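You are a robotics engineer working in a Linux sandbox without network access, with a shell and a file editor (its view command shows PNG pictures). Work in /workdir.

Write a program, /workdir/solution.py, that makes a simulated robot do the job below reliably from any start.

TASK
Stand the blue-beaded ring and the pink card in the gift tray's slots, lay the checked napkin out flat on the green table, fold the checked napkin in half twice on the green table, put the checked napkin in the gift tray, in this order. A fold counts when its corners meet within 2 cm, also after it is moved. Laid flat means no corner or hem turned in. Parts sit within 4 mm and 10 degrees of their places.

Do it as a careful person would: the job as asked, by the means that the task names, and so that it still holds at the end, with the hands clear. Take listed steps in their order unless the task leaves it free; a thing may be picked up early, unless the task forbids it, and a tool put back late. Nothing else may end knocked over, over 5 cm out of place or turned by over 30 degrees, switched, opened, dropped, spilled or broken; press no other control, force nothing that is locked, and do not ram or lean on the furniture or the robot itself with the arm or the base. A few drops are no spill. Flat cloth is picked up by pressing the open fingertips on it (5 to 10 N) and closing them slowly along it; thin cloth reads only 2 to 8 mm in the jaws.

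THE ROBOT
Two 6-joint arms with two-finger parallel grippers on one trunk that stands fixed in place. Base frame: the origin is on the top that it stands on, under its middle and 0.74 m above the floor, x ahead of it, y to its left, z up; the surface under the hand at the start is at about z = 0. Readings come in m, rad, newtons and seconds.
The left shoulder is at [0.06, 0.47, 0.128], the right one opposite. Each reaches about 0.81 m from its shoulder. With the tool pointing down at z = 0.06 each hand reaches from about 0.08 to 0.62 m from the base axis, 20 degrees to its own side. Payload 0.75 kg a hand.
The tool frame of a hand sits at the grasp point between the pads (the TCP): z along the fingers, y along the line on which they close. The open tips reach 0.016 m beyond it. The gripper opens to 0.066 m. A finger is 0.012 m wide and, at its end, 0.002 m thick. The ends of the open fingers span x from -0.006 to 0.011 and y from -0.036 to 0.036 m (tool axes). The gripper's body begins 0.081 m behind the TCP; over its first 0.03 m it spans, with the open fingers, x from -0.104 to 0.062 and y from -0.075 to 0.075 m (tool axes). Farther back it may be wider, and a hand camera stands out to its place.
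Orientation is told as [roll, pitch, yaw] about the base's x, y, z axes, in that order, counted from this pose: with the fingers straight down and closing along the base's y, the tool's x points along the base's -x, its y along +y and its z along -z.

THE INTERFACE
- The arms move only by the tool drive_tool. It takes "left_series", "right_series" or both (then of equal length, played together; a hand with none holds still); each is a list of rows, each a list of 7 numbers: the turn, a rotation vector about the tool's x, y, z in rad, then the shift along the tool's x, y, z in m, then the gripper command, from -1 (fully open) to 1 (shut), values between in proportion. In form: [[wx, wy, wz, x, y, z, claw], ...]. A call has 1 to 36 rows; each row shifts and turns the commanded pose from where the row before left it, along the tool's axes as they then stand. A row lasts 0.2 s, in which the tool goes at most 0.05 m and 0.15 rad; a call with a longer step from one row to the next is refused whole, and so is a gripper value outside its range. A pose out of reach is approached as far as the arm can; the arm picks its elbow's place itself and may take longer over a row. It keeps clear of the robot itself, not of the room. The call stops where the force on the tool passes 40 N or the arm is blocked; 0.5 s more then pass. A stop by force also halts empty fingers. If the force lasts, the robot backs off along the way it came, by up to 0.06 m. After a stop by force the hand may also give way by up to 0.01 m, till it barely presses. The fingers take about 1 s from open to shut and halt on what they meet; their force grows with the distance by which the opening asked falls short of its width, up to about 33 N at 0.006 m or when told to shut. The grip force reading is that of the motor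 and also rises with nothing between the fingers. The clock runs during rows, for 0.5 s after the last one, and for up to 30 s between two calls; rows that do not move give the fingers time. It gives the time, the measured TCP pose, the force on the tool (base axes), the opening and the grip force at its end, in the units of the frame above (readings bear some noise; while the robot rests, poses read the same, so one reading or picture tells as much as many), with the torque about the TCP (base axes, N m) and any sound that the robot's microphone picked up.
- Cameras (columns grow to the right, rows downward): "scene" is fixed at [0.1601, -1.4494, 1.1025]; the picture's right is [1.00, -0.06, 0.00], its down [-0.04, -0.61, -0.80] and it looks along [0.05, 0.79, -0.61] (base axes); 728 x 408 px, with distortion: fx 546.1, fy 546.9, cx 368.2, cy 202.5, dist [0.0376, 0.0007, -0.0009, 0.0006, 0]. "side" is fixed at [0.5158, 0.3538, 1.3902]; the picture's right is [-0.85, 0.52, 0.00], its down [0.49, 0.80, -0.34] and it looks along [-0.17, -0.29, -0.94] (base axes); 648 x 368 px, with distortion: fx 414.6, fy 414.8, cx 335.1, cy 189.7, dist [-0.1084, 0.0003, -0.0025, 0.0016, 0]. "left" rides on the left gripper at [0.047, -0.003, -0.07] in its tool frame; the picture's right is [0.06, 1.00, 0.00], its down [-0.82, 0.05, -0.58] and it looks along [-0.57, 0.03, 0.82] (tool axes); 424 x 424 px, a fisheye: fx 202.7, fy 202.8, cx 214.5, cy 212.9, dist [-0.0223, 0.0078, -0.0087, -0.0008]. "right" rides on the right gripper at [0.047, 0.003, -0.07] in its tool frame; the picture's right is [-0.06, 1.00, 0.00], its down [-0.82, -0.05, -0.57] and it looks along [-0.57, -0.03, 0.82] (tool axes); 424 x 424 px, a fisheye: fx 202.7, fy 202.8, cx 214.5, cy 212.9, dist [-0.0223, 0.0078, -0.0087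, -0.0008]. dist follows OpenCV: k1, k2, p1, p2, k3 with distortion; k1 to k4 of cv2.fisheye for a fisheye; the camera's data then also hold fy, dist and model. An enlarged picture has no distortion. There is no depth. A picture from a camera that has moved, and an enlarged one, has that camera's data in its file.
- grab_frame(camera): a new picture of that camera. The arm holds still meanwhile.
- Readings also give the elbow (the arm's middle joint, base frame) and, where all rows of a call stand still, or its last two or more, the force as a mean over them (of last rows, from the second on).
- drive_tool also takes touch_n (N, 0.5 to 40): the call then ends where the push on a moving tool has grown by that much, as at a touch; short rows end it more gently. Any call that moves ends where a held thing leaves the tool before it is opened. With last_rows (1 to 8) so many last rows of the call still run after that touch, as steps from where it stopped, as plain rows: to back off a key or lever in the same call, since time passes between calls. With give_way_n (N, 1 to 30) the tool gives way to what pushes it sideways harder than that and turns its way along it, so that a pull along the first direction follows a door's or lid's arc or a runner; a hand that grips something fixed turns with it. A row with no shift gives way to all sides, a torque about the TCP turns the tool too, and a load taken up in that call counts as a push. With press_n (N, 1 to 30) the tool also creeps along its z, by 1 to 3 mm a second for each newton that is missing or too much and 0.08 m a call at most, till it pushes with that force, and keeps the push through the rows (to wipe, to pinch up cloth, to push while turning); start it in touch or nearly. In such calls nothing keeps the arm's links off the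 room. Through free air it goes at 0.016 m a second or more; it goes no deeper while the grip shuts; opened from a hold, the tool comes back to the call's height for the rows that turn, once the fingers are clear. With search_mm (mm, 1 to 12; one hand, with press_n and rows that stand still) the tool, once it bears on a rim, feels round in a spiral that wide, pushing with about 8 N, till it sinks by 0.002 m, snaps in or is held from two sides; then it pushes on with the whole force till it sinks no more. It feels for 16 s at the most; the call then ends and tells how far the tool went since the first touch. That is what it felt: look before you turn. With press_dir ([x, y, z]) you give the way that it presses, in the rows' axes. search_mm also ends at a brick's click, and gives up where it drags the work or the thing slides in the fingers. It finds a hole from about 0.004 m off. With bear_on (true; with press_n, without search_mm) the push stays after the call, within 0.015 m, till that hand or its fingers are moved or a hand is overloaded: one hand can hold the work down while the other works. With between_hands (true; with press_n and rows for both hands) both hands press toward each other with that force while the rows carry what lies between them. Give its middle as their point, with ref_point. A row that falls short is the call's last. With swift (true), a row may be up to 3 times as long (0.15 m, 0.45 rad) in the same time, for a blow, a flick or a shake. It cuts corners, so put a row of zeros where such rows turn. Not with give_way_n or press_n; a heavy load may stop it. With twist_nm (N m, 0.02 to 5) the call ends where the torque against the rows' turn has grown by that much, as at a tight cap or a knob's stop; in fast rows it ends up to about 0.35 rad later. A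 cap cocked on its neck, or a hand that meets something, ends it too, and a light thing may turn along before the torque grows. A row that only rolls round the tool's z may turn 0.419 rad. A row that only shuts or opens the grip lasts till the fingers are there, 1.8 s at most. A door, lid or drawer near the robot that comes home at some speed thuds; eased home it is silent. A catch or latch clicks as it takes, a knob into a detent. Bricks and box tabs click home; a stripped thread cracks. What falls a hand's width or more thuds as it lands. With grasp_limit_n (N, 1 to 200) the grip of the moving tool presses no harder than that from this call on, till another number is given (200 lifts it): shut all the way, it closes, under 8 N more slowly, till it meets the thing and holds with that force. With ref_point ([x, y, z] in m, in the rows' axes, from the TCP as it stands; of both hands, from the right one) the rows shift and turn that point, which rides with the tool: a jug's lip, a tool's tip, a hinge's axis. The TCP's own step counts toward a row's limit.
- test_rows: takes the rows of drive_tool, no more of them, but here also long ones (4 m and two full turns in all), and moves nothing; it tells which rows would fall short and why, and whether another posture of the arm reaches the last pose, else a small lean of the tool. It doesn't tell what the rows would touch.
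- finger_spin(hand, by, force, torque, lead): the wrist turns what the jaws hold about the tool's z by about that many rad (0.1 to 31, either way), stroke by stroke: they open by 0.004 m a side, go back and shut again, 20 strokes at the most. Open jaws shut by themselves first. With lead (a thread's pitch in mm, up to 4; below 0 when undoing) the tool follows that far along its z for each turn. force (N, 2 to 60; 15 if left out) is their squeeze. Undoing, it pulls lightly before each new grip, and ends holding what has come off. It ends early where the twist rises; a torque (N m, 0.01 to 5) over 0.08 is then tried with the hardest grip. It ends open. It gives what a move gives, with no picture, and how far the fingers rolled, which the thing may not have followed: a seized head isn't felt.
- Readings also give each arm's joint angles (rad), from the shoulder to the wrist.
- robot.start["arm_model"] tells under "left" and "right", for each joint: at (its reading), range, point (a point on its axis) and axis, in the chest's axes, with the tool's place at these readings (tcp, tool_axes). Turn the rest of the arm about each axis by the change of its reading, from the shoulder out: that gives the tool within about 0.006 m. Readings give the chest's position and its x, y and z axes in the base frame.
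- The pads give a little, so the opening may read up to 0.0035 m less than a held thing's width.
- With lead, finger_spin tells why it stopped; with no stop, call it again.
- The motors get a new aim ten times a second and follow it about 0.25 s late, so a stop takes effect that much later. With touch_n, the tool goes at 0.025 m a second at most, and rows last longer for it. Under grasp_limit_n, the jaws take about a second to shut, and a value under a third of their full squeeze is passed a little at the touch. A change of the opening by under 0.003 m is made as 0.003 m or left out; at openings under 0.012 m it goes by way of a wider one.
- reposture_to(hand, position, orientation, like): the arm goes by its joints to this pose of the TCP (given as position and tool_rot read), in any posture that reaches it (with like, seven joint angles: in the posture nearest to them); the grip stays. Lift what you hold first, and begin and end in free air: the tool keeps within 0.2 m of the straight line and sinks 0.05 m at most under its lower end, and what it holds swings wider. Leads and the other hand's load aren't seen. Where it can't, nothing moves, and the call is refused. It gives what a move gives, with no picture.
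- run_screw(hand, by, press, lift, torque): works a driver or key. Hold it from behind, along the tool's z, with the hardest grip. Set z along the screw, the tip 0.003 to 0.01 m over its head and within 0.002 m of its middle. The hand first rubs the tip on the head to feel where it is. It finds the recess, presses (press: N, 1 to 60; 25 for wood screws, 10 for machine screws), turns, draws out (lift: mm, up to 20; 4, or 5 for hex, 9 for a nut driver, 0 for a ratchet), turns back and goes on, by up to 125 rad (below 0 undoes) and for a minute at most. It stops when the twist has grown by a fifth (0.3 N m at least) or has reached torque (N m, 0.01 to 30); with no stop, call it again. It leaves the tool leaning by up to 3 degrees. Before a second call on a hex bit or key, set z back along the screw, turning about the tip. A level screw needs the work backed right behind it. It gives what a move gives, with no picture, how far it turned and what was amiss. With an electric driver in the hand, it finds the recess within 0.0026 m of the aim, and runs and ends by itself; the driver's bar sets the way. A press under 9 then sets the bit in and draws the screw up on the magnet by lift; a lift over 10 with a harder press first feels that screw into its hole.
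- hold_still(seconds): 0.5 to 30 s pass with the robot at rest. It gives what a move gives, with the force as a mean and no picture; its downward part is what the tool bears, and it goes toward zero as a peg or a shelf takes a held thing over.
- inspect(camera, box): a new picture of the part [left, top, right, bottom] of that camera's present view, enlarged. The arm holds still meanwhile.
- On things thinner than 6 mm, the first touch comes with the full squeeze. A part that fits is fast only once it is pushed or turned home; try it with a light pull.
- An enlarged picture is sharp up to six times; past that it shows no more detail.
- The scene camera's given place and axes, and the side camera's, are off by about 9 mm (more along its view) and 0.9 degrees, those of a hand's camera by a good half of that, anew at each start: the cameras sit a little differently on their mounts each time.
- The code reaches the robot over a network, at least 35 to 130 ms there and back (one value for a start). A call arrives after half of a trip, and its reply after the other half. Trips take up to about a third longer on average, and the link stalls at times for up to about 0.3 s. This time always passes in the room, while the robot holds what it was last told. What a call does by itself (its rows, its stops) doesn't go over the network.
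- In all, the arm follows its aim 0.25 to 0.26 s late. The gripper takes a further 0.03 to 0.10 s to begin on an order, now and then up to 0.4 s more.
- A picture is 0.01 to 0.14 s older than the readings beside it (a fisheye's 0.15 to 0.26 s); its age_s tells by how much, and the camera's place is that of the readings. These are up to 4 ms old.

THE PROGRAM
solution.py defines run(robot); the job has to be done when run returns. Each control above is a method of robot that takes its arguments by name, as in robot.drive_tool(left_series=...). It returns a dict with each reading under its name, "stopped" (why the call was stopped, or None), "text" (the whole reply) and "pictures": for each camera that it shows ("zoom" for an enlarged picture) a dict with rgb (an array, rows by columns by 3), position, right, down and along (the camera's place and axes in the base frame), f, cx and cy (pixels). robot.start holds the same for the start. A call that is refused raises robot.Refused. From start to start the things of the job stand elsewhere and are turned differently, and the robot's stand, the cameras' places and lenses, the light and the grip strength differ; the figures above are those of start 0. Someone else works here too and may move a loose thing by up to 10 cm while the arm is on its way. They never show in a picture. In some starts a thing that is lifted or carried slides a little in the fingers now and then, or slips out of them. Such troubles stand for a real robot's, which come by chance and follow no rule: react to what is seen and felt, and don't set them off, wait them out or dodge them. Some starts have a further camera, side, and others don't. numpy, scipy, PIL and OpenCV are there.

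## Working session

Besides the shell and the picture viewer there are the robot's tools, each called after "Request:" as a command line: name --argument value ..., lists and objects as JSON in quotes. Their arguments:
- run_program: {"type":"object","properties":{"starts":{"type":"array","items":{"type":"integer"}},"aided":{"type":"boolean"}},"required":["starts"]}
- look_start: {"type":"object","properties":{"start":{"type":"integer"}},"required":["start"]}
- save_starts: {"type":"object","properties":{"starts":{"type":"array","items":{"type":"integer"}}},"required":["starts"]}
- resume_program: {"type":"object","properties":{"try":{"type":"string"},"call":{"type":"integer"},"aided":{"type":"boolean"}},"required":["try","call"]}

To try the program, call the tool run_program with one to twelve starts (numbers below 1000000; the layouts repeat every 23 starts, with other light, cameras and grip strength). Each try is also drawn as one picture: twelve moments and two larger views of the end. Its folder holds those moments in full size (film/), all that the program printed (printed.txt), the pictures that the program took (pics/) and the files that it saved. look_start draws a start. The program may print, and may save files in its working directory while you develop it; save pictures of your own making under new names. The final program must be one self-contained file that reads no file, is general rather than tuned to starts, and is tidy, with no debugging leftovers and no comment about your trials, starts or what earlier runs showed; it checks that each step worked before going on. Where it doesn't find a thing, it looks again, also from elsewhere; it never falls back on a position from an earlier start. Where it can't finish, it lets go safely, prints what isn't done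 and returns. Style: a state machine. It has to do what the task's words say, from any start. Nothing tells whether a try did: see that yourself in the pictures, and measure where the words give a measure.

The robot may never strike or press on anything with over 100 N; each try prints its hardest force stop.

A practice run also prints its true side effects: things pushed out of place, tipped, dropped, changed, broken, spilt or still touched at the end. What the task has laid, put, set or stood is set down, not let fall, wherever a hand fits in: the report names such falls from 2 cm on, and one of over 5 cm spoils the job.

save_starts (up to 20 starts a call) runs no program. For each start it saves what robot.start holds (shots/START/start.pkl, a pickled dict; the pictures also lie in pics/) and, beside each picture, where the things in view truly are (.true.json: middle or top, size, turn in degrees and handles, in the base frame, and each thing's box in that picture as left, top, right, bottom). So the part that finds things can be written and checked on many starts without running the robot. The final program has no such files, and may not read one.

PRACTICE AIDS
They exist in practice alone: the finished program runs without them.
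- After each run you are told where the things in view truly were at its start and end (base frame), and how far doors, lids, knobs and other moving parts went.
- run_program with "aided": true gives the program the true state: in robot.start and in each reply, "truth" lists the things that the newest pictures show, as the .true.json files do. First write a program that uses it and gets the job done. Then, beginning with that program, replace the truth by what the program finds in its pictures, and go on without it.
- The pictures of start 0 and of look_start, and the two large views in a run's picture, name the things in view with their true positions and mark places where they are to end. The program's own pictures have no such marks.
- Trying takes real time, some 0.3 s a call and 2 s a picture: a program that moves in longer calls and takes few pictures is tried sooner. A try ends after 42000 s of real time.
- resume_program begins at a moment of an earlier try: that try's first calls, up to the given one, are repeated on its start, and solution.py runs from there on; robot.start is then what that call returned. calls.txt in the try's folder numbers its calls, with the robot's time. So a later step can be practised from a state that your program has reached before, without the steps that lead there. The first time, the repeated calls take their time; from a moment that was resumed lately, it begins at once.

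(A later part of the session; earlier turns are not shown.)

```bash
cd /workdir; cat src/h_parts.py
```

```text
from g_cloth import *

# ---------------------------------------------------------------------------- handling the rigid things

FOOT = 0.078                    # length of the ring's and the card's lower edge
SLOT_LIP, SLOT_FLOOR = 0.025, 0.013

# A hand's pose in a thing's frame, with the opening beforehand and the width that is held.
Grasp = namedtuple("Grasp", "awkward pose opening width")
# A thing's place in the room, its shape, its height with all on it, its edges, how it may lie, and its grasps.
Item = namedtuple("Item", "place shape top edges spread grasps")
# A thing in a hand: its name, its frame in the hand's, balls round it, and the grasp.
Cargo = namedtuple("Cargo", "name held balls grasp")


def grasps_across(height, depths, opening, width, offsets=(0.0,), askews=(0.0,)):
    """Grasps that close across a thing's length at a height, with the fingertips so much deeper; handiest first."""
    grasps = []
    for lean, depth, offset, askew, turn in itertools.product(np.arange(-12, 13) * 0.075, depths, offsets, askews, (0, np.pi)):
        R = attitude(turn + askew, lean)
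        if offset * R[0, 2] < 0.015:
            awkward = 4 * lean ** 2 + 0.5 * lean + 4 * abs(askew) + 40 * abs(offset) + 80 * (depths[0] - depth)
            grasps.append(Grasp(awkward, Pose(offset * X + height * Z + depth * R[:, 2], R), opening, width))
    return sorted(grasps, key=lambda grasp: grasp.awkward)


def grasps_of_posts():
    """Grasps of the two large beads of either post, from aslant, that pass under the medallion."""
    grasps = []
    for rank, (outward, lean) in enumerate(np.radians([(45, 50), (40, 46), (40, 56), (55, 53)])):
        for side, face, turn in itertools.product((1, -1), (1, -1), (0, np.pi)):
            toward = -face * (np.pi / 2 + side * outward)
            R = attitude(toward + turn, lean, toward)
            grasps.append(Grasp(0.3 * rank + 0.1 * turn, Pose([side * 0.035, 0, 0.042] + 0.005 * R[:, 2], R), 0.028, 0.018))
    return sorted(grasps, key=lambda grasp: grasp.awkward)


def fallen_ring_edges(picture, camera):
    return bead_edges(picture, camera) + ring_edges(picture, camera)[:int(camera[2] > RING.top + 0.02)]


STAND_GRASPS = grasps_across(0.017, [0.008], 0.044, 0.031, offsets=(0.0, 0.03, -0.03))
ITEMS = {"ring": Item("ring", RING, RING.top, ring_edges, STANDING,
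                      grasps_across(0.0625, [0.026, 0.012], OPEN, 0.058, askews=(0, 0.25, -0.25, 0.45, -0.45))),
         "fallen ring": Item("ring", RING._replace(size=(0.088, 0.08)), 0.06, fallen_ring_edges, LOOSE, grasps_of_posts()),
         "cornered ring": Item("ring", RING, RING.top, ring_edges, STANDING, grasps_of_posts()),
         "card": Item("stand", STAND, CARD_TOP, wood_edges(STAND), STANDING,
                      grasps_across(0.05, [0.018, 0.006], 0.02, 0.001, offsets=(0.0, 0.025, -0.025))),
         "full stand": Item("stand", STAND, CARD_TOP, wood_edges(STAND), STANDING, STAND_GRASPS),
         "stand": Item("stand", STAND, STAND.top, wood_edges(STAND), STANDING, STAND_GRASPS),
         "block": Item("block", BLOCK, BLOCK.top, wood_edges(BLOCK), STANDING,
                       grasps_across(0.018, [0.008], 0.052, 0.037, offsets=(0.0, 0.03, -0.03)))}


def look_at(body, arm, target, toward, distance=0.17):
    """A list with a picture of the table round a point, the fingers leaning about toward a bearing; or an empty one."""
    poses, costs = [], []
    for lean, way, turn in itertools.product((0.1, 0.4, 0.7), np.arange(0, 6, np.pi / 4), (0, 1.2, -1.2)):
        R = attitude(bearing(target - arm.shoulder) + turn, lean, way)
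        poses.append(Pose(at_height(target, 0.04) - R @ [arm.mount.p[0], 0, distance], R))
        costs.append(3 * norm(lean * heading(way) - 0.35 * heading(toward)))
    for choice in body.ranked(arm, poses, costs)[:4]:
        try:
            body.travel(body.alone(arm, choice.q), widths={arm: OPEN})
            return [body.look(arm)]
        except NoWay:
            continue
    return []


def find_tray(body, tray):
    """The tray's x, y and yaw, from looks at where it was and round there."""
    pictures = []
    for shift, toward in ((0 * X, 0.0), (0 * X, 2.5), (0.08 * Y, -1.5), (-0.08 * Y, 1.0), (0.08 * X, 0.5)):
        pictures += look_at(body, body.right, at_height(tray, 0) + shift, toward, 0.24)
        for guess in (tray, guess_tray(pictures)) if len(pictures) > 1 else ():
            seen, agreeing = (None, 0) if guess is None else fit_tray(pictures, guess)
            LOG('tray', seen, agreeing)
            if agreeing > 0.4:
                return seen
    raise Trouble("the tray is nowhere to be seen")


def spot(room, name, pictures, centre, side):
    """A thing's frame in a square round a point, as these pictures show it; or None."""
    if name == "fallen ring":
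        return spot_fallen_ring(pictures, room)
    search, item = Search(pictures, room, centre, side), ITEMS[name]
    if name == "ring":
        box = search.ring()
    elif name in ("card", "full stand"):
        box = search.stand()
    else:
        box = search.empty(item.shape, [box for key, box in room.boxes.items() if key in {"stand", "block"} - {item.place}])
    return box and frame_of(box)


def has_fallen(frame):
    return frame.R[2, 2] < 0.9


def note_place(room, name, frame):
    item = ITEMS["fallen ring" if name.endswith("ring") and has_fallen(frame) else name.replace("fallen ", "")]
    middle = frame.p + frame.R[:, 2] * item.shape.top / 2
    room.frames[item.place] = frame
    room.boxes[item.place] = Box(at_height(middle, 0), bearing(frame.R[:, 0]), item.shape.size, item.top + max(frame.p[2], 0))


def nearest_arm(body, point):
    return min(body.arms, key=lambda arm: norm(point - arm.shoulder))


def confirm(body, name, frame):
    """A thing's frame as a look from close by shows it, or None if it isn't about there."""
    arm = nearest_arm(body, frame.p)
    if not look_at(body, arm, frame.p, bearing(frame.p - arm.shoulder), 0.14):
        return frame
    seen = measure(body, arm, name, frame, (0.01, 0.01, 0.008, 0.05, 0.08, 0.1) if name.endswith("ring") else None)
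    if seen is None or has_fallen(seen) or box_distance(body.room.boxes["slots"], at_height(seen.p, 0)) < 0:
        return seen
    return level(seen, 0.0)


def find(body, name, near):
    """Find a thing by looking round a point in widening circles."""
    room, pictures = body.room, []
    places = [near + radius * heading(angle) for radius, angles in ((0, (0, 0)), (0.12, (0, 2, 4)), (0.3, range(6)))
              for angle in angles]
    for k, place in enumerate(place for place in places if room.on_table(place) > 0.03):
        arm = nearest_arm(body, place)
        pictures += look_at(body, arm, place, bearing(place - arm.shoulder) + 1.5 * (-1) ** k)
        for kind in [name] + ["fallen ring"] * (name == "ring") if len(pictures) > 1 else ():
            frame = spot(room, kind, pictures, near, 0.4 if k < 4 else 0.8)
            frame = frame and confirm(body, kind, frame)
            if frame and name != "ring" and ITEMS[name].place in room.frames:
                frame = max(both_ways(frame), key=lambda way: way.R[:, 0] @ room.frames[ITEMS[name].place].R[:, 0])
            if frame:
                return note_place(room, name, frame)
    raise Trouble(f"the {name} is nowhere to be seen")


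def level(frame, z):
    return Pose(at_height(frame.p, z), rot(bearing(frame.R[:, 0]) * Z))


def both_ways(frame, lift=0.0):
    return [compose(frame, Pose(lift * Z, rot(turn * Z))) for turn in (0, np.pi)]


def best_fit(picture, frame, edges, spread, slides=False):
    """Like refine; for a thing that may have slid in the fingers, also from where it may have slid to."""
    best = refine(picture, frame, edges, spread)
    for x, z in itertools.product((0, 0.012, -0.012), (-0.006, -0.02)) if slides else ():
        if best[1] < 0.7:
            best = max(best, refine(picture, shifted(frame, frame.R @ [x, 0, z]), edges, spread), key=lambda fit: fit[1])
    return best


def measure(body, arm, name, frame, spread=None):
    """A thing's frame as a close look shows it, or None if it isn't about there."""
    item = ITEMS[name]
    picture = body.zoom(arm, frame.p + frame.R[:, 2] * (item.top - 0.02 if name == "fallen ring" else item.shape.top - 0.01), 0.065)
    seen, agreeing = best_fit(picture, frame, item.edges, spread or item.spread, slides=arm.cargo is not None)
    LOG('fit', picture, name, seen, agreeing, frame)
    return seen if agreeing > 0.42 else None


def cargo_of(name, grasp, frame_in_hand):
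    """A thing in the hand. The card is given by its stand's frame, and lies flat between the pads."""
    held = frame_in_hand
    if name == "card":
        up, across = unit(held.R[:, 2] * [1, 0, 1]), np.sign(held.R[1, 1]) * Y
        held = Pose(held.p * [1, 0, 1] + CARD_FOOT * up, np.array([np.cross(across, up), across, up]).T)
    ring = name.endswith("ring")
    length, radius, foot = (0.092, 0.011, 0) if ring else (FOOT + 0.004, 0.008, 0) if name == "card" else (0.108, 0.018, -0.004)
    top = RING.top if ring else ITEMS[name].top
    balls = np.array([[x, 0, z, radius] for x in np.linspace(radius - length / 2, length / 2 - radius, 5)
                      for z in np.linspace(foot + radius, max(top - radius, foot + radius), 4)] + [[0, 0, 0.062, 0.03]] * ring)
    return Cargo(name, held, np.c_[held.p + balls[:, :3] @ held.R.T, balls[:, 3]], grasp)


def clear_of(name, frame, pose):
    """How far a hand has to draw back from a grasp till its fingertips are above the thing."""
    return (ITEMS[name].top + max(frame.p[2], 0) + 0.002 - pose.p[2]) / -pose.R[2, 2]


def plan_carry(body, arm, start, goals, skip=()):
    """Joint angles that carry the cargo from a posture to one of these frames, as low as the way allows.

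    Frames near the first one are preferred."""
    name, origin = arm.cargo.name, arm.pose_at(start)
    loose = [*skip, "napkin", "bed", "slots", ITEMS[name].place]
    ends = body.ranked(arm, [compose(goal, inverse(arm.cargo.held)) for goal in goals],
                       [100 * norm(goal.p - goals[0].p) for goal in goals], ["napkin", ITEMS[name].place])
    skip = [*skip] if name == "card" else [*skip, ITEMS[name].place]
    for rise, aside, (_, end, _) in itertools.product((0.016, 0.04, 0.065, 0.1), (0, 0.06, -0.06, 0.13, -0.13), ends[:5]):
        z = max(origin.p[2] + rise, end.p[2])
        first, last = Pose(at_height(origin.p, z), origin.R), Pose(at_height(end.p, z), end.R)
        middle = shifted(blend(first, last, 0.5), aside * np.cross(Z, unit(last.p - first.p)))
        try:
            up = body.plan({arm: [first]}, {arm: start}, 0.008, loose)[arm]
            if body.clearance({arm: up[-1]}, skip=skip) < 0.004:
                continue
            over = body.plan({arm: [middle, last]}, {arm: up[-1]}, 0.025, skip)[arm]
            if min(body.clearance({arm: q}, skip=skip) for q in over) > 0.004:
                return up + over + body.plan({arm: [end]}, {arm: over[-1]}, 0.008, loose)[arm]
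        except NoWay:
            continue
    raise NoWay(f"no free way to carry the {name}")


def choose_grasp(body, arm, name, goals):
    """The handiest grasp by which a hand can take a thing, and carry it to one of its goals if it has any; or None."""
    item, frame, width = ITEMS[name], body.room.frames[ITEMS[name].place], arm.width
    skip, choices = [item.place, "napkin", "bed"], []
    try:
        for grasp in item.grasps:
            pose, arm.width = compose(frame, grasp.pose), grasp.opening
            if sum(choice.cost < grasp.awkward for choice in choices) > 3 or pose.R[2, 2] > -0.55:
                continue
            here = [body.ranked(arm, [backed(pose, by)], skip=skip) for by in (0, clear_of(name, frame, pose) + 0.025)]
            there = all(here) and body.ranked(arm, [compose(goal, grasp.pose) for goal in goals or [frame]],
                                              [100 * norm(goal.p - goals[0].p) for goal in goals] or None, skip)
            if there:
                choices.append(Choice(grasp.awkward + here[0][0].cost + there[0].cost, grasp, here[0][0].q))
        for _, grasp, q in sorted(choices, key=lambda choice: choice.cost)[:5]:
            arm.width, arm.cargo = grasp.width, cargo_of(name, grasp, inverse(grasp.pose))
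            try:
                if not goals or plan_carry(body, arm, q, goals, ["arms"]):
                    return grasp
            except NoWay:
                continue
        return None
    finally:
        arm.width, arm.cargo = width, None


def take(body, arm, name, grasp):
    """Close in on a thing, measuring it on the way, and grasp it."""
    item, room = ITEMS[name], body.room
    frame, skip = room.frames[item.place], [item.place, "napkin", "bed"]
    clear = clear_of(name, frame, compose(frame, grasp.pose))
    above = arm.solve(backed(compose(frame, grasp.pose), clear + 0.025))
    body.travel(body.alone(arm, above), widths={arm: grasp.opening})
    for stops, step in (([clear + 0.012, clear], 0.006), ([0.0], 0.008)):
        frame = measure(body, arm, name, frame)
        if frame is None:
            raise Trouble(f"the {name} is not where it was")
        note_place(room, name, frame)
        body.follow({arm: [backed(compose(frame, grasp.pose), by) for by in stops]}, step=step, rest=1, skip=skip)
    LOG('at', arm, compose(inverse(compose(frame, grasp.pose)), arm.pose))
    body.grip({arm: max(grasp.width - 0.016, 0.0)})
    LOG('gripped', arm)
    frame = -0.009 < arm.gap - grasp.width < 0.002 and measure(body, arm, name, frame, LOOSE if item.place == "ring" else None)
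    if not frame:
        body.grip({arm: grasp.opening})
        body.move({arm: backed(arm.aim, clear + 0.025)}, step=0.015, skip=skip)
        raise Trouble(f"the grasp of the {name} missed")
    note_place(room, "stand" if name == "card" else name, frame)
    room.homes.setdefault(item.place, level(frame, 0.0))
    arm.cargo = cargo_of(name, grasp._replace(width=arm.gap), compose(inverse(arm.pose), frame))


def check_cargo(body, arm):
    """Measure anew how the cargo sits in the hand."""
    name, held, _, grasp = arm.cargo
    seen = measure(body, arm, name, compose(arm.pose, held), LOOSE)
    if seen is None:
        raise Trouble(f"the {name} is not in the hand as it was grasped")
    arm.cargo = cargo_of(name, grasp, compose(inverse(arm.pose), seen))


def carry(body, arm, goals):
    plan = plan_carry(body, arm, arm.goal, goals)
    if arm.cargo.name != "card":
        body.room.boxes.pop(ITEMS[arm.cargo.name].place, None)
    body.run({arm: plan}, rest=1)


def let_go(body, arm):
    """Open the jaws, draw back and note where the cargo stands; returns its frame."""
    name, held, _, grasp = arm.cargo
    frame = compose(arm.pose, held)
    arm.cargo = None
    if name != "card":
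        note_place(body.room, name, frame)
    body.grip({arm: grasp.opening}, pace=0.004)
    arm.push = np.zeros(3)
    body.move({arm: backed(arm.aim, clear_of(name.replace("fallen ", ""), frame, arm.aim) + 0.025)}, step=0.012,
              skip=[ITEMS[name].place, "napkin", "bed", "slots"])
    return frame


def put_down(body, arm):
    """Stand the cargo on the table right below."""
    name, held = arm.cargo.name, arm.cargo.held
    frame = compose(arm.aim, held)
    body.follow({arm: [compose(level(frame, z), inverse(held)) for z in (0.008, 0.002)]},
                step=0.004, free=False, skip=["napkin"])
    body.bear_down([arm], 3)
    LOG('down', arm, compose(arm.pose, held))
    note_place(body.room, name, level(let_go(body, arm), 0.0))


def bring(body, arm, name, goals):
    """Move a thing to one of its goals; tells whether this hand can."""
    if arm.cargo is None:
        grasp = choose_grasp(body, arm, name, goals)
        if grasp is None:
            return False
        take(body, arm, name, grasp)
    carry(body, arm, goals)
    check_cargo(body, arm)
    put_down(body, arm)
    return True


def plan_nudge(body, arm):
    """Poses of the shut fingers, in the stand's frame, that push it lengthwise to where it can be grasped; and its shift."""
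    room, frame, width = body.room, body.room.frames["stand"], arm.width
    try:
        for distance, sense in itertools.product((0.04, 0.06, 0.08), (1, -1)):
            note_place(room, "full stand", shifted(frame, sense * (distance - 0.015) * frame.R[:, 0]))
            end = rectangle(frame.p + sense * distance * frame.R[:, 0], bearing(frame.R[:, 0]), STAND.size, 0.0)
            if room.distance(end, ["stand", "napkin"]).min() < 0.01 or not choose_grasp(body, arm, "full stand", []):
                continue
            arm.width, rear = 0.0, 0.012 * Z - sense * (STAND.size[0] / 2 + 0.016) * X
            toward = bearing(sense * X + unit(at_height(arm.shoulder - frame.p, 0)) @ frame.R)
            starts = [compose(frame, Pose(rear, attitude(yaw, lean, toward)))
                      for yaw in (np.pi / 2, -np.pi / 2) for lean in (0.45, 0.6, 0.75)]
            for _, start, q in body.ranked(arm, starts, skip=["stand", "napkin"]):
                last = shifted(start, sense * distance * frame.R[:, 0])
                path = [backed(start, 0.09), start, shifted(last, sense * 0.012 * frame.R[:, 0]), last, backed(last, 0.09)]
                if all(body.ranked(arm, [pose], skip=["stand", "napkin"]) for pose in path):
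                    return [compose(inverse(frame), pose) for pose in path], sense * distance * frame.R[:, 0]
        raise Trouble("the card is out of reach")
    finally:
        arm.width = width
        note_place(room, "full stand", frame)


def nudge_stand(body, arm):
    """Push the stand out from beside an arm's base."""
    room, (path, shift) = body.room, plan_nudge(body, arm)
    body.travel(body.alone(arm, arm.solve(compose(room.frames["stand"], path[0]))), widths={arm: 0.0})
    frame = measure(body, arm, "full stand", room.frames["stand"])
    if frame is None:
        raise Trouble("the stand is not where it was")
    room.homes.setdefault("stand", level(frame, 0.0))
    body.follow({arm: [compose(level(frame, 0.0), pose) for pose in path]}, step=0.008, free=False, skip=["stand", "napkin"])
    note_place(room, "full stand", shifted(frame, shift))
    find(body, "full stand", frame.p + shift)


def places_near(frame):
    """Frames just above the table, at this one and then a little off it."""
    shifts = [0 * X] + [radius * heading(angle) for radius in (0.012, 0.024, 0.034) for angle in np.arange(8) * np.pi / 4]
    return [shifted(frame, shift + 0.012 * Z) for shift in shifts]


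def hand_over_places(room, name):
    """Frames just above free table between the hands."""
    places = [np.array([x, y, 0.0]) for x in (0.26, 0.21, 0.31, 0.36) for y in (-0.01, -0.06)]
    place = max(places, key=lambda p: min(room.distance(p, [ITEMS[name].place]), 0.12) - 0.1 * norm(p - places[0]))
    return [Pose(place + 0.012 * Z, rot(yaw * Z)) for yaw in np.arange(0, 6.2, np.pi / 4)]


def places_aside(room, frame):
    """Frames just above free table, near a block's and clear of the work with the napkin."""
    points = grid((0.3, 0.3), (0.6, 0.5), 0.0)[::10, ::10].reshape(-1, 3)
    goals = []
    for turn in (0, np.pi / 4, -np.pi / 4, np.pi / 2):
        yaw = bearing(frame.R[:, 0]) + turn
        corners = points[:, None] + rectangle((0, 0), yaw, BLOCK.size, 0.0)
        corners = np.concatenate([corners, (corners + np.roll(corners, 1, 1)) / 2], 1)
        room_left = np.minimum(box_distance(WORK, corners) + 0.015, room.distance(corners, ["block"])).min(1)
        cost = norm(points - frame.p) + 10 * np.maximum(0.035 - room_left, 0) + 0.03 * abs(turn)
        goals += [(cost[i], Pose(points[i] + 0.012 * Z, rot(yaw * Z))) for i in np.argsort(cost)[:3]]
    return [goal for _, goal in sorted(goals, key=lambda goal: goal[0])]


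# ---------------------------------------------------------------------------- the tray's slots


def insert(body, arm, slot):
    """Sweep one end of the cargo down into the slot and against the slot's end, right it and lower it.

    Tells whether it came to rest on the slot's floor; if not, it is lifted out again."""
    held = max(both_ways(arm.cargo.held), key=lambda way: (arm.pose.R @ way.R[:, 0]) @ slot.R[:, 0])

    def pose(along, z, tilt):
        corner = Pose(np.array([FOOT / 2 + along, 0, z]), rot(tilt * Y))
        return compose(compose(compose(slot, corner), Pose(-FOOT / 2 * X, np.eye(3))), inverse(held))

    def state(tag):  # dev
        LOG('slot', arm, tag, compose(inverse(slot), compose(compose(arm.pose, held), Pose(FOOT / 2 * X, np.eye(3)))))

    skip, tilt, dip = ["slots", "bed", ITEMS[arm.cargo.name].place], 0.12, SLOT_LIP - 0.005
    body.follow({arm: [pose(-0.03, 0.042, tilt), pose(-0.026, 0.034, tilt)]}, step=0.005, rest=1, skip=skip)
    body.settle({arm: pose(-0.023, 0.033, tilt)}, tries=2, skip=skip)
    state('hover')  # dev
    body.follow({arm: [pose(-0.007, SLOT_LIP - 0.002, tilt), pose(0.0025, dip, tilt)]}, step=0.002, free=False, skip=skip)
    state('slid')  # dev
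    body.follow({arm: [pose(0.0025, dip, t) for t in np.linspace(tilt, 0, 7)[1:]] + [pose(0.0025, dip - 0.003, 0.0)]},
                step=0.002, free=False, skip=skip)
    body.move({arm: pose(0.0, SLOT_FLOOR + 0.001, 0.0)}, step=0.002, free=False, skip=skip)
    body.bear_down([arm], 2)
    state('home')  # dev
    if compose(arm.pose, held).p[2] < SLOT_FLOOR + 0.003:
        return True
    arm.push = np.zeros(3)
    body.move({arm: pose(0.0, 0.046, 0.0)}, step=0.005, rest=1, skip=skip)
    return False


def measure_slot(body, arm, name, slot):
    """The slot's frame as the hand that holds its part sees it."""
    beside = at_height(slot.p - compose(arm.pose, arm.cargo.held).p, 0)
    picture = body.zoom(arm, slot.p + 0.03 * Z + beside, 0.05)
    seen, agreeing = refine(picture, slot, slot_edges(name), (0.005, 0.005, 0.001, 1e-4, 1e-4, 0.02), arm.load)
    LOG('fit', picture, 'slot', seen, agreeing, slot)
    if agreeing < 0.25:
        raise Trouble(f"the {name}'s slot is not where it was")
    return Pose(at_height(seen.p, 0), seen.R) if agreeing > 0.45 else slot


def slot_in(body, arm, name, slot):
    """Stand a part in its slot. Returns the slot's frame as seen, or None if this hand can't take the part."""
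    if arm.cargo is None:
        grasp = choose_grasp(body, arm, name, both_ways(slot, 0.046))
        if grasp is None:
            return None
        take(body, arm, name, grasp)
    short = -0.03 * np.sign(arm.cargo.held.R[0, 0]) * X * (name == "ring")
    carry(body, arm, [compose(frame, Pose(short, np.eye(3))) for frame in both_ways(slot, 0.046)])
    if name == "ring":
        check_cargo(body, arm)
    slot = measure_slot(body, arm, name, slot)
    if not insert(body, arm, slot):
        raise Trouble(f"the {name} did not go home in its slot")
    let_go(body, arm)
    if name == "card":
        body.room.boxes["card"] = Box(slot.p, bearing(slot.R[:, 0]), (FOOT, 0.01), SLOT_FLOOR + CARD_SIZE[1])
    return slot


def is_seated(frame, slot):
    middle = compose(inverse(slot), compose(frame, Pose(0.034 * Z, np.eye(3))))
    off = np.abs(middle.p - (SLOT_FLOOR + 0.034) * Z)
    return (off < [0.0035, 0.005, 0.0035]).all() and min(abs(middle.R[0, 0]), middle.R[2, 2]) > 0.99


def card_in_slot(body, arm, slot):
    """The card's frame as seen from over the napkin's bed, or None if it isn't about in its slot."""
    across = np.cross(slot.R[:, 0], Z)
    choices = body.ranked(arm, [Pose(slot.p - 0.07 * across + 0.11 * Z, attitude(bearing(across), lean)) for lean in (0, 0.2, 0.4)])
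    body.travel(body.alone(arm, choices[0].q), widths={arm: OPEN})
    picture = body.zoom(arm, slot.p + 0.05 * Z, 0.07)
    seen, agreeing = refine(picture, shifted(slot, SLOT_FLOOR * Z), card_edges, (0.005, 0.002, 0.005, 0.05, 0.08, 0.03))
    LOG('fit', picture, 'card', seen, agreeing, shifted(slot, SLOT_FLOOR * Z))
    return seen if agreeing > 0.45 else None
```

```bash
cd /workdir; cat dev/aided.py; ls dev runs | head -120
```

```text
from harness import *
from e_body import *
def room_from_truth(b,d):
    for k in ('blue-beaded ring','pink card','ring block','card stand','gift tray'):
        t=d.truth.get(k)
        if t: b.room.boxes[k]=Box(np.array(t['centre']),np.radians(t['yaw']),t['size'][:2],t['foot_top_z'][1])
def boot(robot):
    d=begin(robot); b=d.body=Body(d)
    fake=type(robot).__name__=='Fake'
    if fake: robot.body=b; sys.stdout=sys.__stdout__
    for a in b.arms: b.synchronise(a)
    pics=survey(b)
    if fake:
        t=d.truth['green table_top']['top']; table=np.array([0,0.745,t[1]+0.62,0.08,0.62-t[1]]); tray=np.r_[d.truth['gift tray']['centre'][:2],0]; m=0
    else:
        tray=guess_tray(pics); table,tray,m=calibrate(b.arms,pics,tray)
    for a in b.arms: b.greens[a]=np.median([p.green for p in pics if p.arm is a],0)
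    b.room.table=table; room_from_truth(b,d)
    print(table,tray,m)
    return d,b,pics,tray
def nap(d,tag=''):
    t=d.truth['checked napkin']; print(tag,'t',d.t,'call',d.n,'real',round(time.time()-d.t0),t.get('own_corners'),t.get('lies_open'),t.get('top_z'))
    return np.array(t['own_corners']),np.array(t['centre'])
from g_cloth import *
def draw(tv,truth=None,marks=(),crop=0.27):
    im=np.clip(tv.rgb*[140,160,125],0,255).astype(np.uint8)[...,::-1]; im=cv2.resize(im,None,fx=2,fy=2)
    u=lambda p: tuple(int(round(v)) for v in tv.cells(p)*2+0.5)
    if tv.area:
        o=tv.outline
        for p in o[::2]: cv2.circle(im,u(p),0,(0,255,255),-1)
        for c in tv.corners():
            col=(0,0,255) if c.true>0.45 else (0,0,0); cv2.line(im,u(c.p),u(c.p+0.02*c.outward),col,2)
            cv2.putText(im,str(int(np.degrees(c.angle))),u(c.p+0.025*c.outward),0,0.4,col,1)
        for k,h in enumerate(tv.hems()[:3]):
            col=[(0,128,255),(0,200,0),(200,200,0)][k]
            for g in h.grips: cv2.line(im,u(g.p-BITE/2*heading(g.across)),u(g.p+BITE/2*heading(g.across)),col,2 if k==0 else 1)
            cv2.putText(im,'%.2f'%h.merit,u((h.grips[0].p+h.grips[1].p)/2),0,0.55,(0,0,0),2); cv2.line(im,u(h.grips[0].p),u(h.grips[1].p),col,1)
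        mid=u((o.min(0)+o.max(0))/2)
    else: mid=(im.shape[1]//2,im.shape[0]//2)
    for i,p in enumerate([] if truth is None else truth): cv2.circle(im,u(p),5,(255,0,255),1); cv2.putText(im,str(i),u(p),0,0.45,(255,0,255),1)
    for p in marks: cv2.drawMarker(im,u(p),(0,140,255),0,12,2)
    h=int(crop*1000); return cv2.getRectSubPix(im,(2*h,2*h),mid)[::-1,::-1].copy() if 0 else cv2.getRectSubPix(im,(2*h,2*h),mid)

def logged(d,b,tag,pics,marks=(),**k):
    tv=TopView(pics,b.room,**k); C,c=nap(d,tag) if 'own_corners' in d.truth['checked napkin'] else (None,None)
    os.makedirs('v',exist_ok=True); cv2.imwrite(f'v/{d.n:03d}_{tag}_top.png',draw(tv,C,marks))
    b.robot=None; pickle.dump((b,[(p.arm.name,p.data,p.q,p.width) for p in pics],C),open(f'v/{d.n:03d}_{tag}.pkl','wb')); b.robot=d
    return tv
def load_view(f):
    b,P,C=pickle.load(open(f,'rb')); pics=[]
    for name,data,q,w in P:
        a=getattr(b,name); a.q=q; a.gap=w; pics.append(Picture(a,data,b.greens[a]))
    return b,pics,C
def guarded(go):
    def run(robot):
        try: go(robot)
        except Exception:
            import traceback; e=sys.exc_info(); print('FAIL',repr(e[1])[:200],'<'.join(f'{f.name}:{f.lineno}' for f in traceback.extract_tb(e[2])[:0:-1]))
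    return run
def startno():
    import re; m=re.search(r'start(\d+)',os.getcwd()); return int(m.group(1)) if m else 0

def shots(d,b,tray):
    """close pictures of ring, card and slots"""
    L,R=b.arms; out=[]
    ring,card=(d.truth[k] for k in('blue-beaded ring','pink card'))
    navy=at_height(tray,0.035)+0.1225*heading(tray[2])+0.0575*heading(tray[2]+np.pi/2); pink=navy-0.115*heading(tray[2]+np.pi/2)
    for t,turn,slot,ryaw in((ring,0,navy,0),(ring,np.pi/2,navy,1.5),(card,np.pi/2,pink,0),(card,0,pink,1.5)):
        p=at_height(t['centre'],0.125); yaw=np.radians(t['yaw'])+turn
        cl=b.ranked(L,[L.upright(p,yaw+h) for h in(0,np.pi)]); cr=b.ranked(R,[R.upright(slot+0.06*Z,ryaw)])
        if not cl: continue
        b.travel({L:cl[0].q,R:cr[0].q})
        for a,q,r in((L,np.array(t['centre']),0.07),(R,slot,0.065)):
            z=b.zoom(a,q,r); out.append((a.name,t['name'],z.data,z.q,z.width)); keep(d,'shot',z)
    b.robot=None; pickle.dump((b,out,d.truth,tray),open('shots.pkl','wb')); b.robot=d

def fitpic(p,frame=None,size=300):
    im=p.data['rgb'].copy(); e,m=refine.last
    for u,k in zip(e.pixels,m): cv2.circle(im,tuple(np.round(u).astype(int).tolist()),2,(0,255,0) if abs(k)<0.0007 else (255,0,0),-1)
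    return im
def told(f,g=None):
    if g is not None: f=compose(inverse(g),f)
    return '%s %s'%((f.p*1e3).round(1),np.degrees(rotvec(f.R)).round(1))
dev:
__pycache__
aided.py
base.py
brief.sh
build.py
cam.py
dry.py
dry.sh
edgefit.py
fake.py
fingerfit.py
fric.py
gf2.py
glob_fit.py
harness.py
job.py
kin.py
last.sh
parts.py
t_cal.py
t_col.py
t_col2.py
t_col3.py
t_dims.py
t_find.py
t_fing.py
t_fit.py
t_grain.py
t_lie2.py
t_lie_grasp.py
t_lying.py
t_map.py
t_near.py
t_pat.py
t_plan.py
t_reach.py
t_rect.py
t_view.py
test_calib_offline.py
two.py

runs:
003_start3
004_start3
004_start4
004_start5
004_start6
005_start3
005_start5
006_start3
006_start7
007_start1
007_start10
007_start11
007_start13
007_start16
007_start18
007_start3
007_start4
007_start5
007_start7
007_start8
007_start9
008_start1
008_start10
008_start14
008_start2
008_start3
008_start4
008_start5
008_start6
008_start8
008_start9
009_start1
009_start10
009_start11
009_start14
009_start16
009_start2
009_start3
009_start4
009_start5
009_start6
009_start8
009_start9
010_start6
011_start6
012_start6
013_start6
014_start6
015_start6
016_start6
017_start6
018_start6
019_start6
020_start6
021_start6
022_start6
023_start10
023_start3
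023_start4
023_start9
024_start0
024_start11
024_start14
024_start2
024_start20
024_start5
024_start6
024_start8
025_start2
025_start20
025_start6
026_start0
026_start11
026_start13
026_start14
026_start18
026_start19
```

```bash
cd /workdir; grep -n "NAP\|hem\|trail\|span" runs/031_start6/out.txt | cut -c1-190 | head -70; cat dev/harness.py
```

```text
54: 126 NAP area 0.0230 dev 22 sides [139 146 146 176] folds None | open 0.19 top 68
56: 126 trail ['left'] [415 229]
59: 143 NAP area 0.0283 dev 39 sides [112 159 198 292] folds None | open 0.25 top 64
61: 143 trail ['left'] [570 283]
64: 159 NAP area 0.0387 dev 33 sides [210 359 162 371] folds None | open 0.35 top 33
66: 159 hem 0.74 [465  45] [515 190]
68: 168 span 0.153 -> 0.156 [0.0032, 0.0024]
72: 179 NAP area 0.0506 dev 28 sides [234 146 278 294] folds None | open 0.44 top 39
74: 179 hem 1.69 [ 441 -133] [327  32]
76: 188 span 0.200 -> 0.204 [0.0019, 0.0041]
78: 197 NAP area 0.0562 dev 20 sides [ 97 338 364 257] folds None | open 0.48 top 34
80: 197 hem 1.88 [498  71] [226  87]
82: 207 span 0.273 -> 0.285 [0.0029, 0.0015]
84: 218 NAP area 0.1004 dev 13 sides [355 348 268 299] folds None | open 0.85 top 21
86: 218 hem 2.31 [ 233 -115] [ 550 -128]
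88: 228 span 0.317 -> 0.331 [0.0019, 0.0022]
90: 238 NAP area 0.1146 dev 13 sides [343 323 340 345] folds None | open 0.97 top 18
92: 238 hem 2.27 [548 139] [228 137]
94: 247 span 0.320 -> 0.324 [0.0019, 0.0024]
96: 256 NAP area 0.1009 dev 13 sides [341 261 340 333] folds None | open 0.85 top 18
98: 256 hem 2.31 [ 516 -151] [530 168]
100: 266 span 0.320 -> 0.337 [0.0019, 0.0015]
104: 282 NAP area 0.0954 dev 10 sides [347 267 344 283] folds None | open 0.80 top 18
106: 282 hem 1.96 [ 490 -159] [490 157]
108: 291 span 0.316 -> 0.319 [0.002, 0.002]
112: 304 NAP area 0.0789 dev 9 sides [247 336 221 337] folds None | open 0.66 top 18
114: 304 hem 2.39 [ 404 -167] [402 151]
116: 313 span 0.318 -> 0.323 [0.002, 0.002]
120: 326 NAP area 0.0673 dev 12 sides [215 328 189 344] folds None | open 0.56 top 29
122: 326 hem 2.36 [ 246 -140] [268 175]
124: 336 span 0.316 -> 0.327 [0.0019, 0.0019]
126: 346 NAP area 0.0924 dev 6 sides [290 343 246 345] folds None | open 0.78 top 19
128: 346 hem 2.18 [ 472 -183] [484 138]
130: 356 span 0.321 -> 0.332 [0.0019, 0.0019]
136: 370 NAP area 0.0975 dev 8 sides [347 300 345 264] folds None | open 0.81 top 19
138: 370 hem 2.07 [ 515 -155] [474 160]
140: 380 span 0.318 -> 0.323 [0.002, 0.0019]
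144: 392 NAP area 0.0656 dev 10 sides [196 331 189 350] folds None | open 0.56 top 25
146: 392 hem 2.27 [ 239 -147] [256 177]
148: 400 span 0.325 -> 0.330 [0.0024, 0.0024]
150: 409 NAP area 0.0941 dev 8 sides [301 345 243 346] folds None | open 0.78 top 21
152: 409 hem 2.38 [ 484 -172] [496 150]
154: 419 span 0.323 -> 0.336 [0.0019, 0.002]
158: 432 NAP area 0.0960 dev 11 sides [347 270 343 283] folds None | open 0.79 top 19
160: 432 hem 2.11 [ 262 -160] [255 163]
162: 441 span 0.324 -> 0.329 [0.0019, 0.0017]
164: 451 NAP area 0.0964 dev 7 sides [347 258 343 301] folds None | open 0.81 top 16
166: 451 hem 2.39 [ 515 -148] [494 171]
168: 461 span 0.319 -> 0.337 [0.0019, 0.0015]
172: 472 NAP area 0.0960 dev 6 sides [348 276 343 277] folds None | open 0.79 top 22
174: 472 hem 2.13 [ 260 -155] [256 171]
176: 481 span 0.325 -> 0.331 [0.002, 0.0022]
178: 494 NAP area 0.1034 dev 8 sides [345 297 345 299] folds None | open 0.88 top 18
180: 494 hem 2.36 [ 496 -160] [492 165]
182: 503 span 0.325 -> 0.330 [0.0019, 0.0019]
186: 520 NAP area 0.0964 dev 9 sides [347 273 344 283] folds None | open 0.82 top 20
188: 520 hem 2.13 [ 264 -160] [256 166]
190: 528 span 0.326 -> 0.330 [0.0019, 0.002]
192: 539 NAP area 0.0940 dev 3 sides [346 269 345 273] folds None | open 0.79 top 10
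194: 539 hem 2.32 [ 520 -165] [519 158]
196: 550 span 0.323 -> 0.350 [0.0019, 0.0015]
202: 560 NAP area 0.1012 dev 6 sides [281 345 302 346] folds None | open 0.85 top 17
204: 560 hem 2.2 [ 258 -152] [260 174]
206: 569 span 0.327 -> 0.332 [0.0019, 0.0017]
208: 579 NAP area 0.1036 dev 11 sides [345 296 346 300] folds None | open 0.86 top 18
210: 579 hem 2.36 [ 494 -163] [490 160]
212: 588 span 0.323 -> 0.327 [0.0019, 0.0019]
216: 598 NAP area 0.0952 dev 3 sides [348 277 343 272] folds None | open 0.79 top 32
218: 598 hem 2.0 [ 260 -163] [256 161]
220: 608 span 0.324 -> 0.332 [0.0019, 0.0019]
import sys,os,time,pickle,glob
sys.path.insert(0,'/workdir/src')
import numpy as np
np.set_printoptions(precision=4,suppress=True,linewidth=200)
class Dev:
    """logs calls; keeps the newest truth"""
    def __init__(s,robot,base=0):
        s._r=robot; s.start=robot.start; s.Refused=robot.Refused; s.n=base; s.truth={}; s.body=None; s.moves=[]; s.t=robot.start.get('t',0); s.t0=time.time()
        s._truth(robot.start)
    def _truth(s,r):
        for t in r.get('truth') or []: s.truth[t['name']+('_top' if 'top' in t else '')]=t
    def __getattr__(s,name):
        f=getattr(s._r,name)
        def call(**k):
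            r=f(**k); s.n+=1; s._truth(r); s.t=r.get('t',s.t)
            if 'text' in r and name not in('grab_frame','inspect'):
                std=('t','position','tool_rot','force','moment','grip_width','gripper_force','joint angles','elbow','chest position','chest axes','mean force','stops so far','hardest press of base, trunk or arm so far')
                ex=[l for l in r['text'].split('\n') if l and l.split(':')[0].replace('left_','').replace('right_','') not in std and 'joints allow' not in l]
                if ex: print('   !!',s.n,ex)
            return r
        return call
    def save(s,name,obj):
        b=s.body; b.robot=None
        pickle.dump((s.n,s.start,s.truth,b,obj),open(name+'.pkl','wb')); b.robot=s
        print('CHECKPOINT',name,'call',s.n,'t',s.t,'real',round(time.time()-s.t0))
def begin(robot):
    sys.stdout=open('out.txt','w',buffering=1)
    return Dev(robot)
def resume(robot,path):
    d=begin(robot); d.n,d.start,T,d.body,obj=pickle.load(open(path,'rb')); d.truth={**T,**d.truth}; d.body.robot=d
    return d,d.body,obj
def film(d,tag,cams=('side','scene'),at=None,half=0.25):
    import cv2
    from cam import Cam
    for c in cams:
        if c not in d.start['pictures']: continue
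        C=Cam(d.start['pictures'][c]); at=np.array([0.35,0.05,0.1] if at is None else at); u=C.proj(at); h=C.f[0]*half/np.linalg.norm(at-C.p); H,W=C.rgb.shape[:2]
        box=[int(max(0,u[0]-h*1.2)),int(max(0,u[1]-h)),int(min(W,u[0]+h*1.2)),int(min(H,u[1]+h))]
        im=d.inspect(camera=c,box=box)['pictures']['zoom']['rgb']
        os.makedirs('v',exist_ok=True); cv2.imwrite(f'v/{d.n:03d}_{tag}_{c}.png',im[...,::-1])
def keep(d,tag,pic):
    import cv2
    os.makedirs('v',exist_ok=True); cv2.imwrite(f'v/{d.n:03d}_{tag}_{pic.arm.name}.png',pic.data['rgb'][...,::-1])
```

```bash
cd /workdir; ls runs/031_start6/v | grep top.png | head -50; cat mont.py; ls runs/031_start6 | head -40; cat shots/6/pics/000_scene.true.json | head -120
```

```text
1020_top.png
1046_top.png
1066_top.png
126_top.png
143_top.png
159_top.png
179_top.png
197_top.png
218_top.png
238_top.png
256_top.png
282_top.png
304_top.png
326_top.png
346_top.png
370_top.png
392_top.png
409_top.png
432_top.png
451_top.png
472_top.png
494_top.png
520_top.png
539_top.png
560_top.png
579_top.png
598_top.png
619_top.png
639_top.png
661_top.png
682_top.png
701_top.png
723_top.png
742_top.png
763_top.png
784_top.png
807_top.png
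830_top.png
849_top.png
870_top.png
892_top.png
915_top.png
935_top.png
957_top.png
979_top.png
999_top.png
import sys,glob
from PIL import Image, ImageDraw
def mont(files,out,cols=3,h=424,label=True):
    ims=[Image.open(f).convert('RGB') for f in files]
    ims=[i.resize((int(i.width*h/i.height),h),Image.LANCZOS) for i in ims]
    rows=[list(zip(ims,files))[i:i+cols] for i in range(0,len(ims),cols)]
    W=max(sum(i.width for i,_ in r) for r in rows)
    M=Image.new('RGB',(W,h*len(rows)))
    d=ImageDraw.Draw(M)
    for k,r in enumerate(rows):
        x=0
        for i,f in r:
            M.paste(i,(x,k*h))
            if label: d.text((x+3,k*h+3),f.split('/')[-1][:-4],fill=(255,255,0))
            x+=i.width
    M.save(out)
if __name__=='__main__':
    import os; os.system("rm -f /workdir/pics/m.png")
    mont([f for f in sys.argv[3:] if os.path.exists(f)],'/workdir/pics/m.png',int(sys.argv[1]),int(sys.argv[2]))
c000.pkl
c026.pkl
c039.pkl
c062.pkl
c076.pkl
c101.pkl
c1020.pkl
c1046.pkl
c116.pkl
c126.pkl
c143.pkl
c159.pkl
c179.pkl
c197.pkl
c218.pkl
c238.pkl
c256.pkl
c282.pkl
c304.pkl
c326.pkl
c346.pkl
c370.pkl
c392.pkl
c409.pkl
c432.pkl
c451.pkl
c472.pkl
c494.pkl
c520.pkl
c539.pkl
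c560.pkl
c579.pkl
c598.pkl
c619.pkl
c639.pkl
c661.pkl
c682.pkl
c701.pkl
c723.pkl
c742.pkl
{"time_s": 0.0, "things": [{"name": "blue-beaded ring", "centre": [0.127, 0.292, 0.038], "size": [0.088, 0.058, 0.076], "yaw": 159.0, "tilt": 0, "foot_top_z": [0.0, 0.076], "box": [219, 283, 254, 344]}, {"name": "pink card", "centre": [0.236, 0.428, 0.038], "size": [0.078, 0.001, 0.06], "yaw": -68.0, "tilt": 2, "foot_top_z": [0.008, 0.068], "box": [127, 268, 174, 307]}, {"name": "checked napkin", "centre": [0.408, 0.293, 0.024], "corners": [[0.406, 0.213, 0.017], [0.484, 0.267, 0.036], [0.433, 0.418, 0.003], [0.304, 0.31, 0.017]], "top_z": 0.068, "own_corners": [[0.302, 0.297, 0.009], [0.389, 0.221, 0.001], [0.391, 0.221, 0.019], [0.433, 0.418, 0.003]], "lies_open": 0.19, "box": [156, 191, 255, 260]}, {"name": "green table", "top": [0.33, 0.005, 0.0], "size": [1.23, 0.81], "yaw": -90.0}, {"name": "gift tray", "top": [0.305, -0.33, 0.005], "size": [0.24, 0.24], "yaw": -90.0}, {"name": "card stand", "centre": [0.237, 0.429, 0.013], "size": [0.099, 0.031, 0.026], "yaw": -68.0, "tilt": 0, "foot_top_z": [0.0, 0.026], "box": [125, 276, 186, 317]}, {"name": "ring block", "centre": [0.21, 0.275, 0.015], "size": [0.099, 0.037, 0.03], "yaw": -90.0, "tilt": 0, "foot_top_z": [0.0, 0.03], "box": [213, 268, 271, 306]}, {"name": "gift tray", "centre": [0.33, -0.33, 0.016], "size": [0.25, 0.3, 0.031], "yaw": -90.0, "tilt": 0, "foot_top_z": [0.0, 0.031], "box": [418, 142, 579, 241]}]}
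```

```bash
cd /workdir; v=runs/031_start6/v; python mont.py 4 400 $v/126_top.png $v/159_top.png $v/179_top.png $v/197_top.png $v/218_top.png $v/238_top.png $v/256_top.png $v/282_top.png $v/304_top.png $v/346_top.png $v/539_top.png $v/598_top.png
```

```text
(no output)
```

View /workdir/pics/m.png

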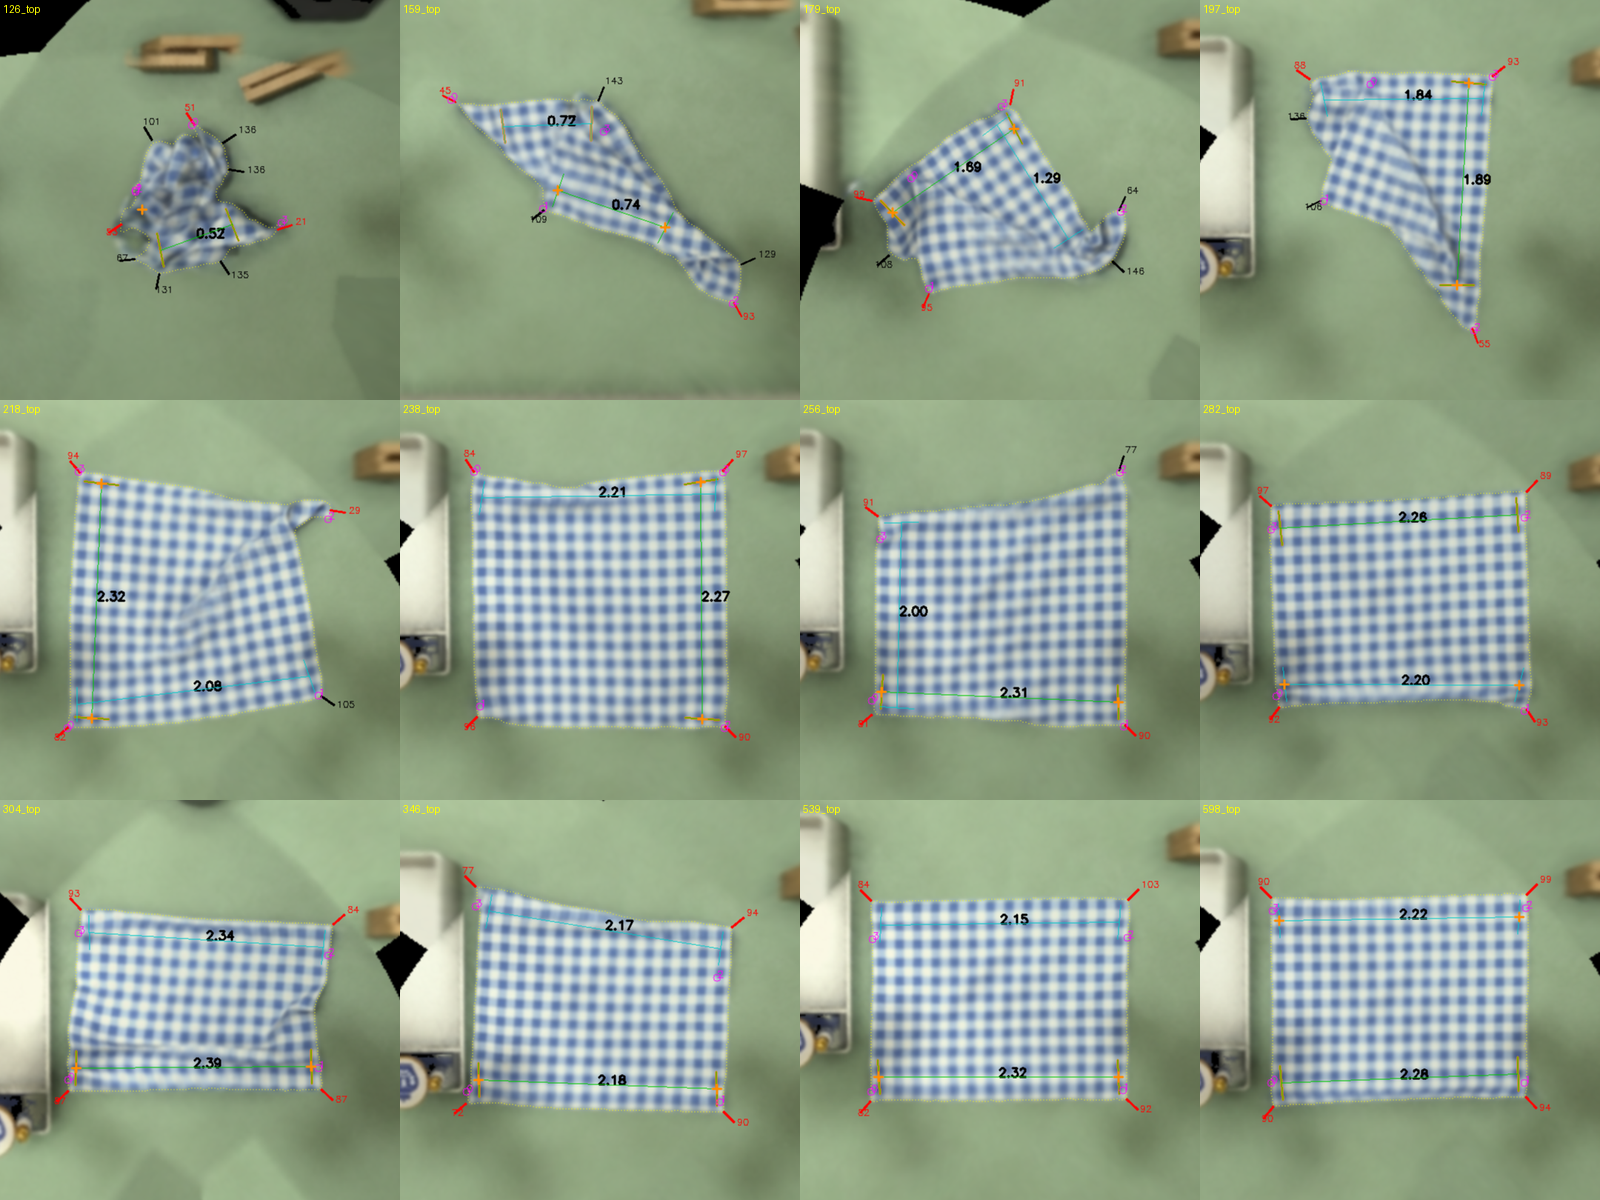

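```bash
cd /workdir; for r in 010 011 012 013 014; do echo == $r; ls runs/${r}_start6/v | grep png | tr '\n' ' '; echo; done; ls runs/009_start6/v | grep png | tr '\n' ' '
```

```text
== 010
079_a_top.png 085_press_left.png 086_press_right.png 088_shut_left.png 089_shut_right.png 
== 011
084_shut_left.png 085_shut_right.png 088_up0_scene.png 094_open_left.png 095_open_right.png 097_after_left.png 098_after_right.png 105_shut_left.png 106_shut_right.png 109_up1_scene.png 115_open_left.png 116_open_right.png 118_after_left.png 119_after_right.png 
== 012
079_a_top.png 090_taut_scene.png 092_laid_scene.png 098_open_left.png 099_open_right.png 104_it0_top.png 113_taut_scene.png 115_laid_scene.png 118_open_left.png 119_open_right.png 124_fold0_top.png 133_taut_scene.png 135_laid_scene.png 138_open_left.png 139_open_right.png 
== 013
132_up_right.png 143_up_left.png 153_up_right.png 164_up_left.png 175_up_right.png 186_up_left.png 192_end_top.png 
== 014
132_up_right.png 144_up_left.png 156_up_right.png 162_a_top.png 170_up_right.png 181_up_left.png 193_up_right.png 199_a_top.png 207_up_right.png 219_up_left.png 225_end_top.png 
028_shot_left.png 029_shot_right.png 031_shot_left.png 032_shot_right.png 035_it0_top.png 040_press_left.png 042_shut_left.png 048_open_left.png 052_it1_top.png 058_press_left.png 059_press_right.png 061_shut_left.png 062_shut_right.png 067_taut_scene.png 072_open_left.png 073_open_right.png 077_it2_top.png 083_press_left.png 084_press_right.png 086_shut_left.png 087_shut_right.png 094_it3_top.png 099_press_left.png 100_press_right.png 102_shut_left.png 103_shut_right.png 110_it4_top.png 115_press_left.png 116_press_right.png 118_shut_left.png 119_shut_right.png 128_it5_top.png 
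```

```bash
cd /workdir; v=runs/012_start6/v; python mont.py 3 480 $v/090_taut_scene.png $v/092_laid_scene.png $v/098_open_left.png $v/099_open_right.png $v/104_it0_top.png runs/011_start6/v/084_shut_left.png  $v/113_taut_scene.png $v/115_laid_scene.png $v/124_fold0_top.png
```

```text
(no output)
```

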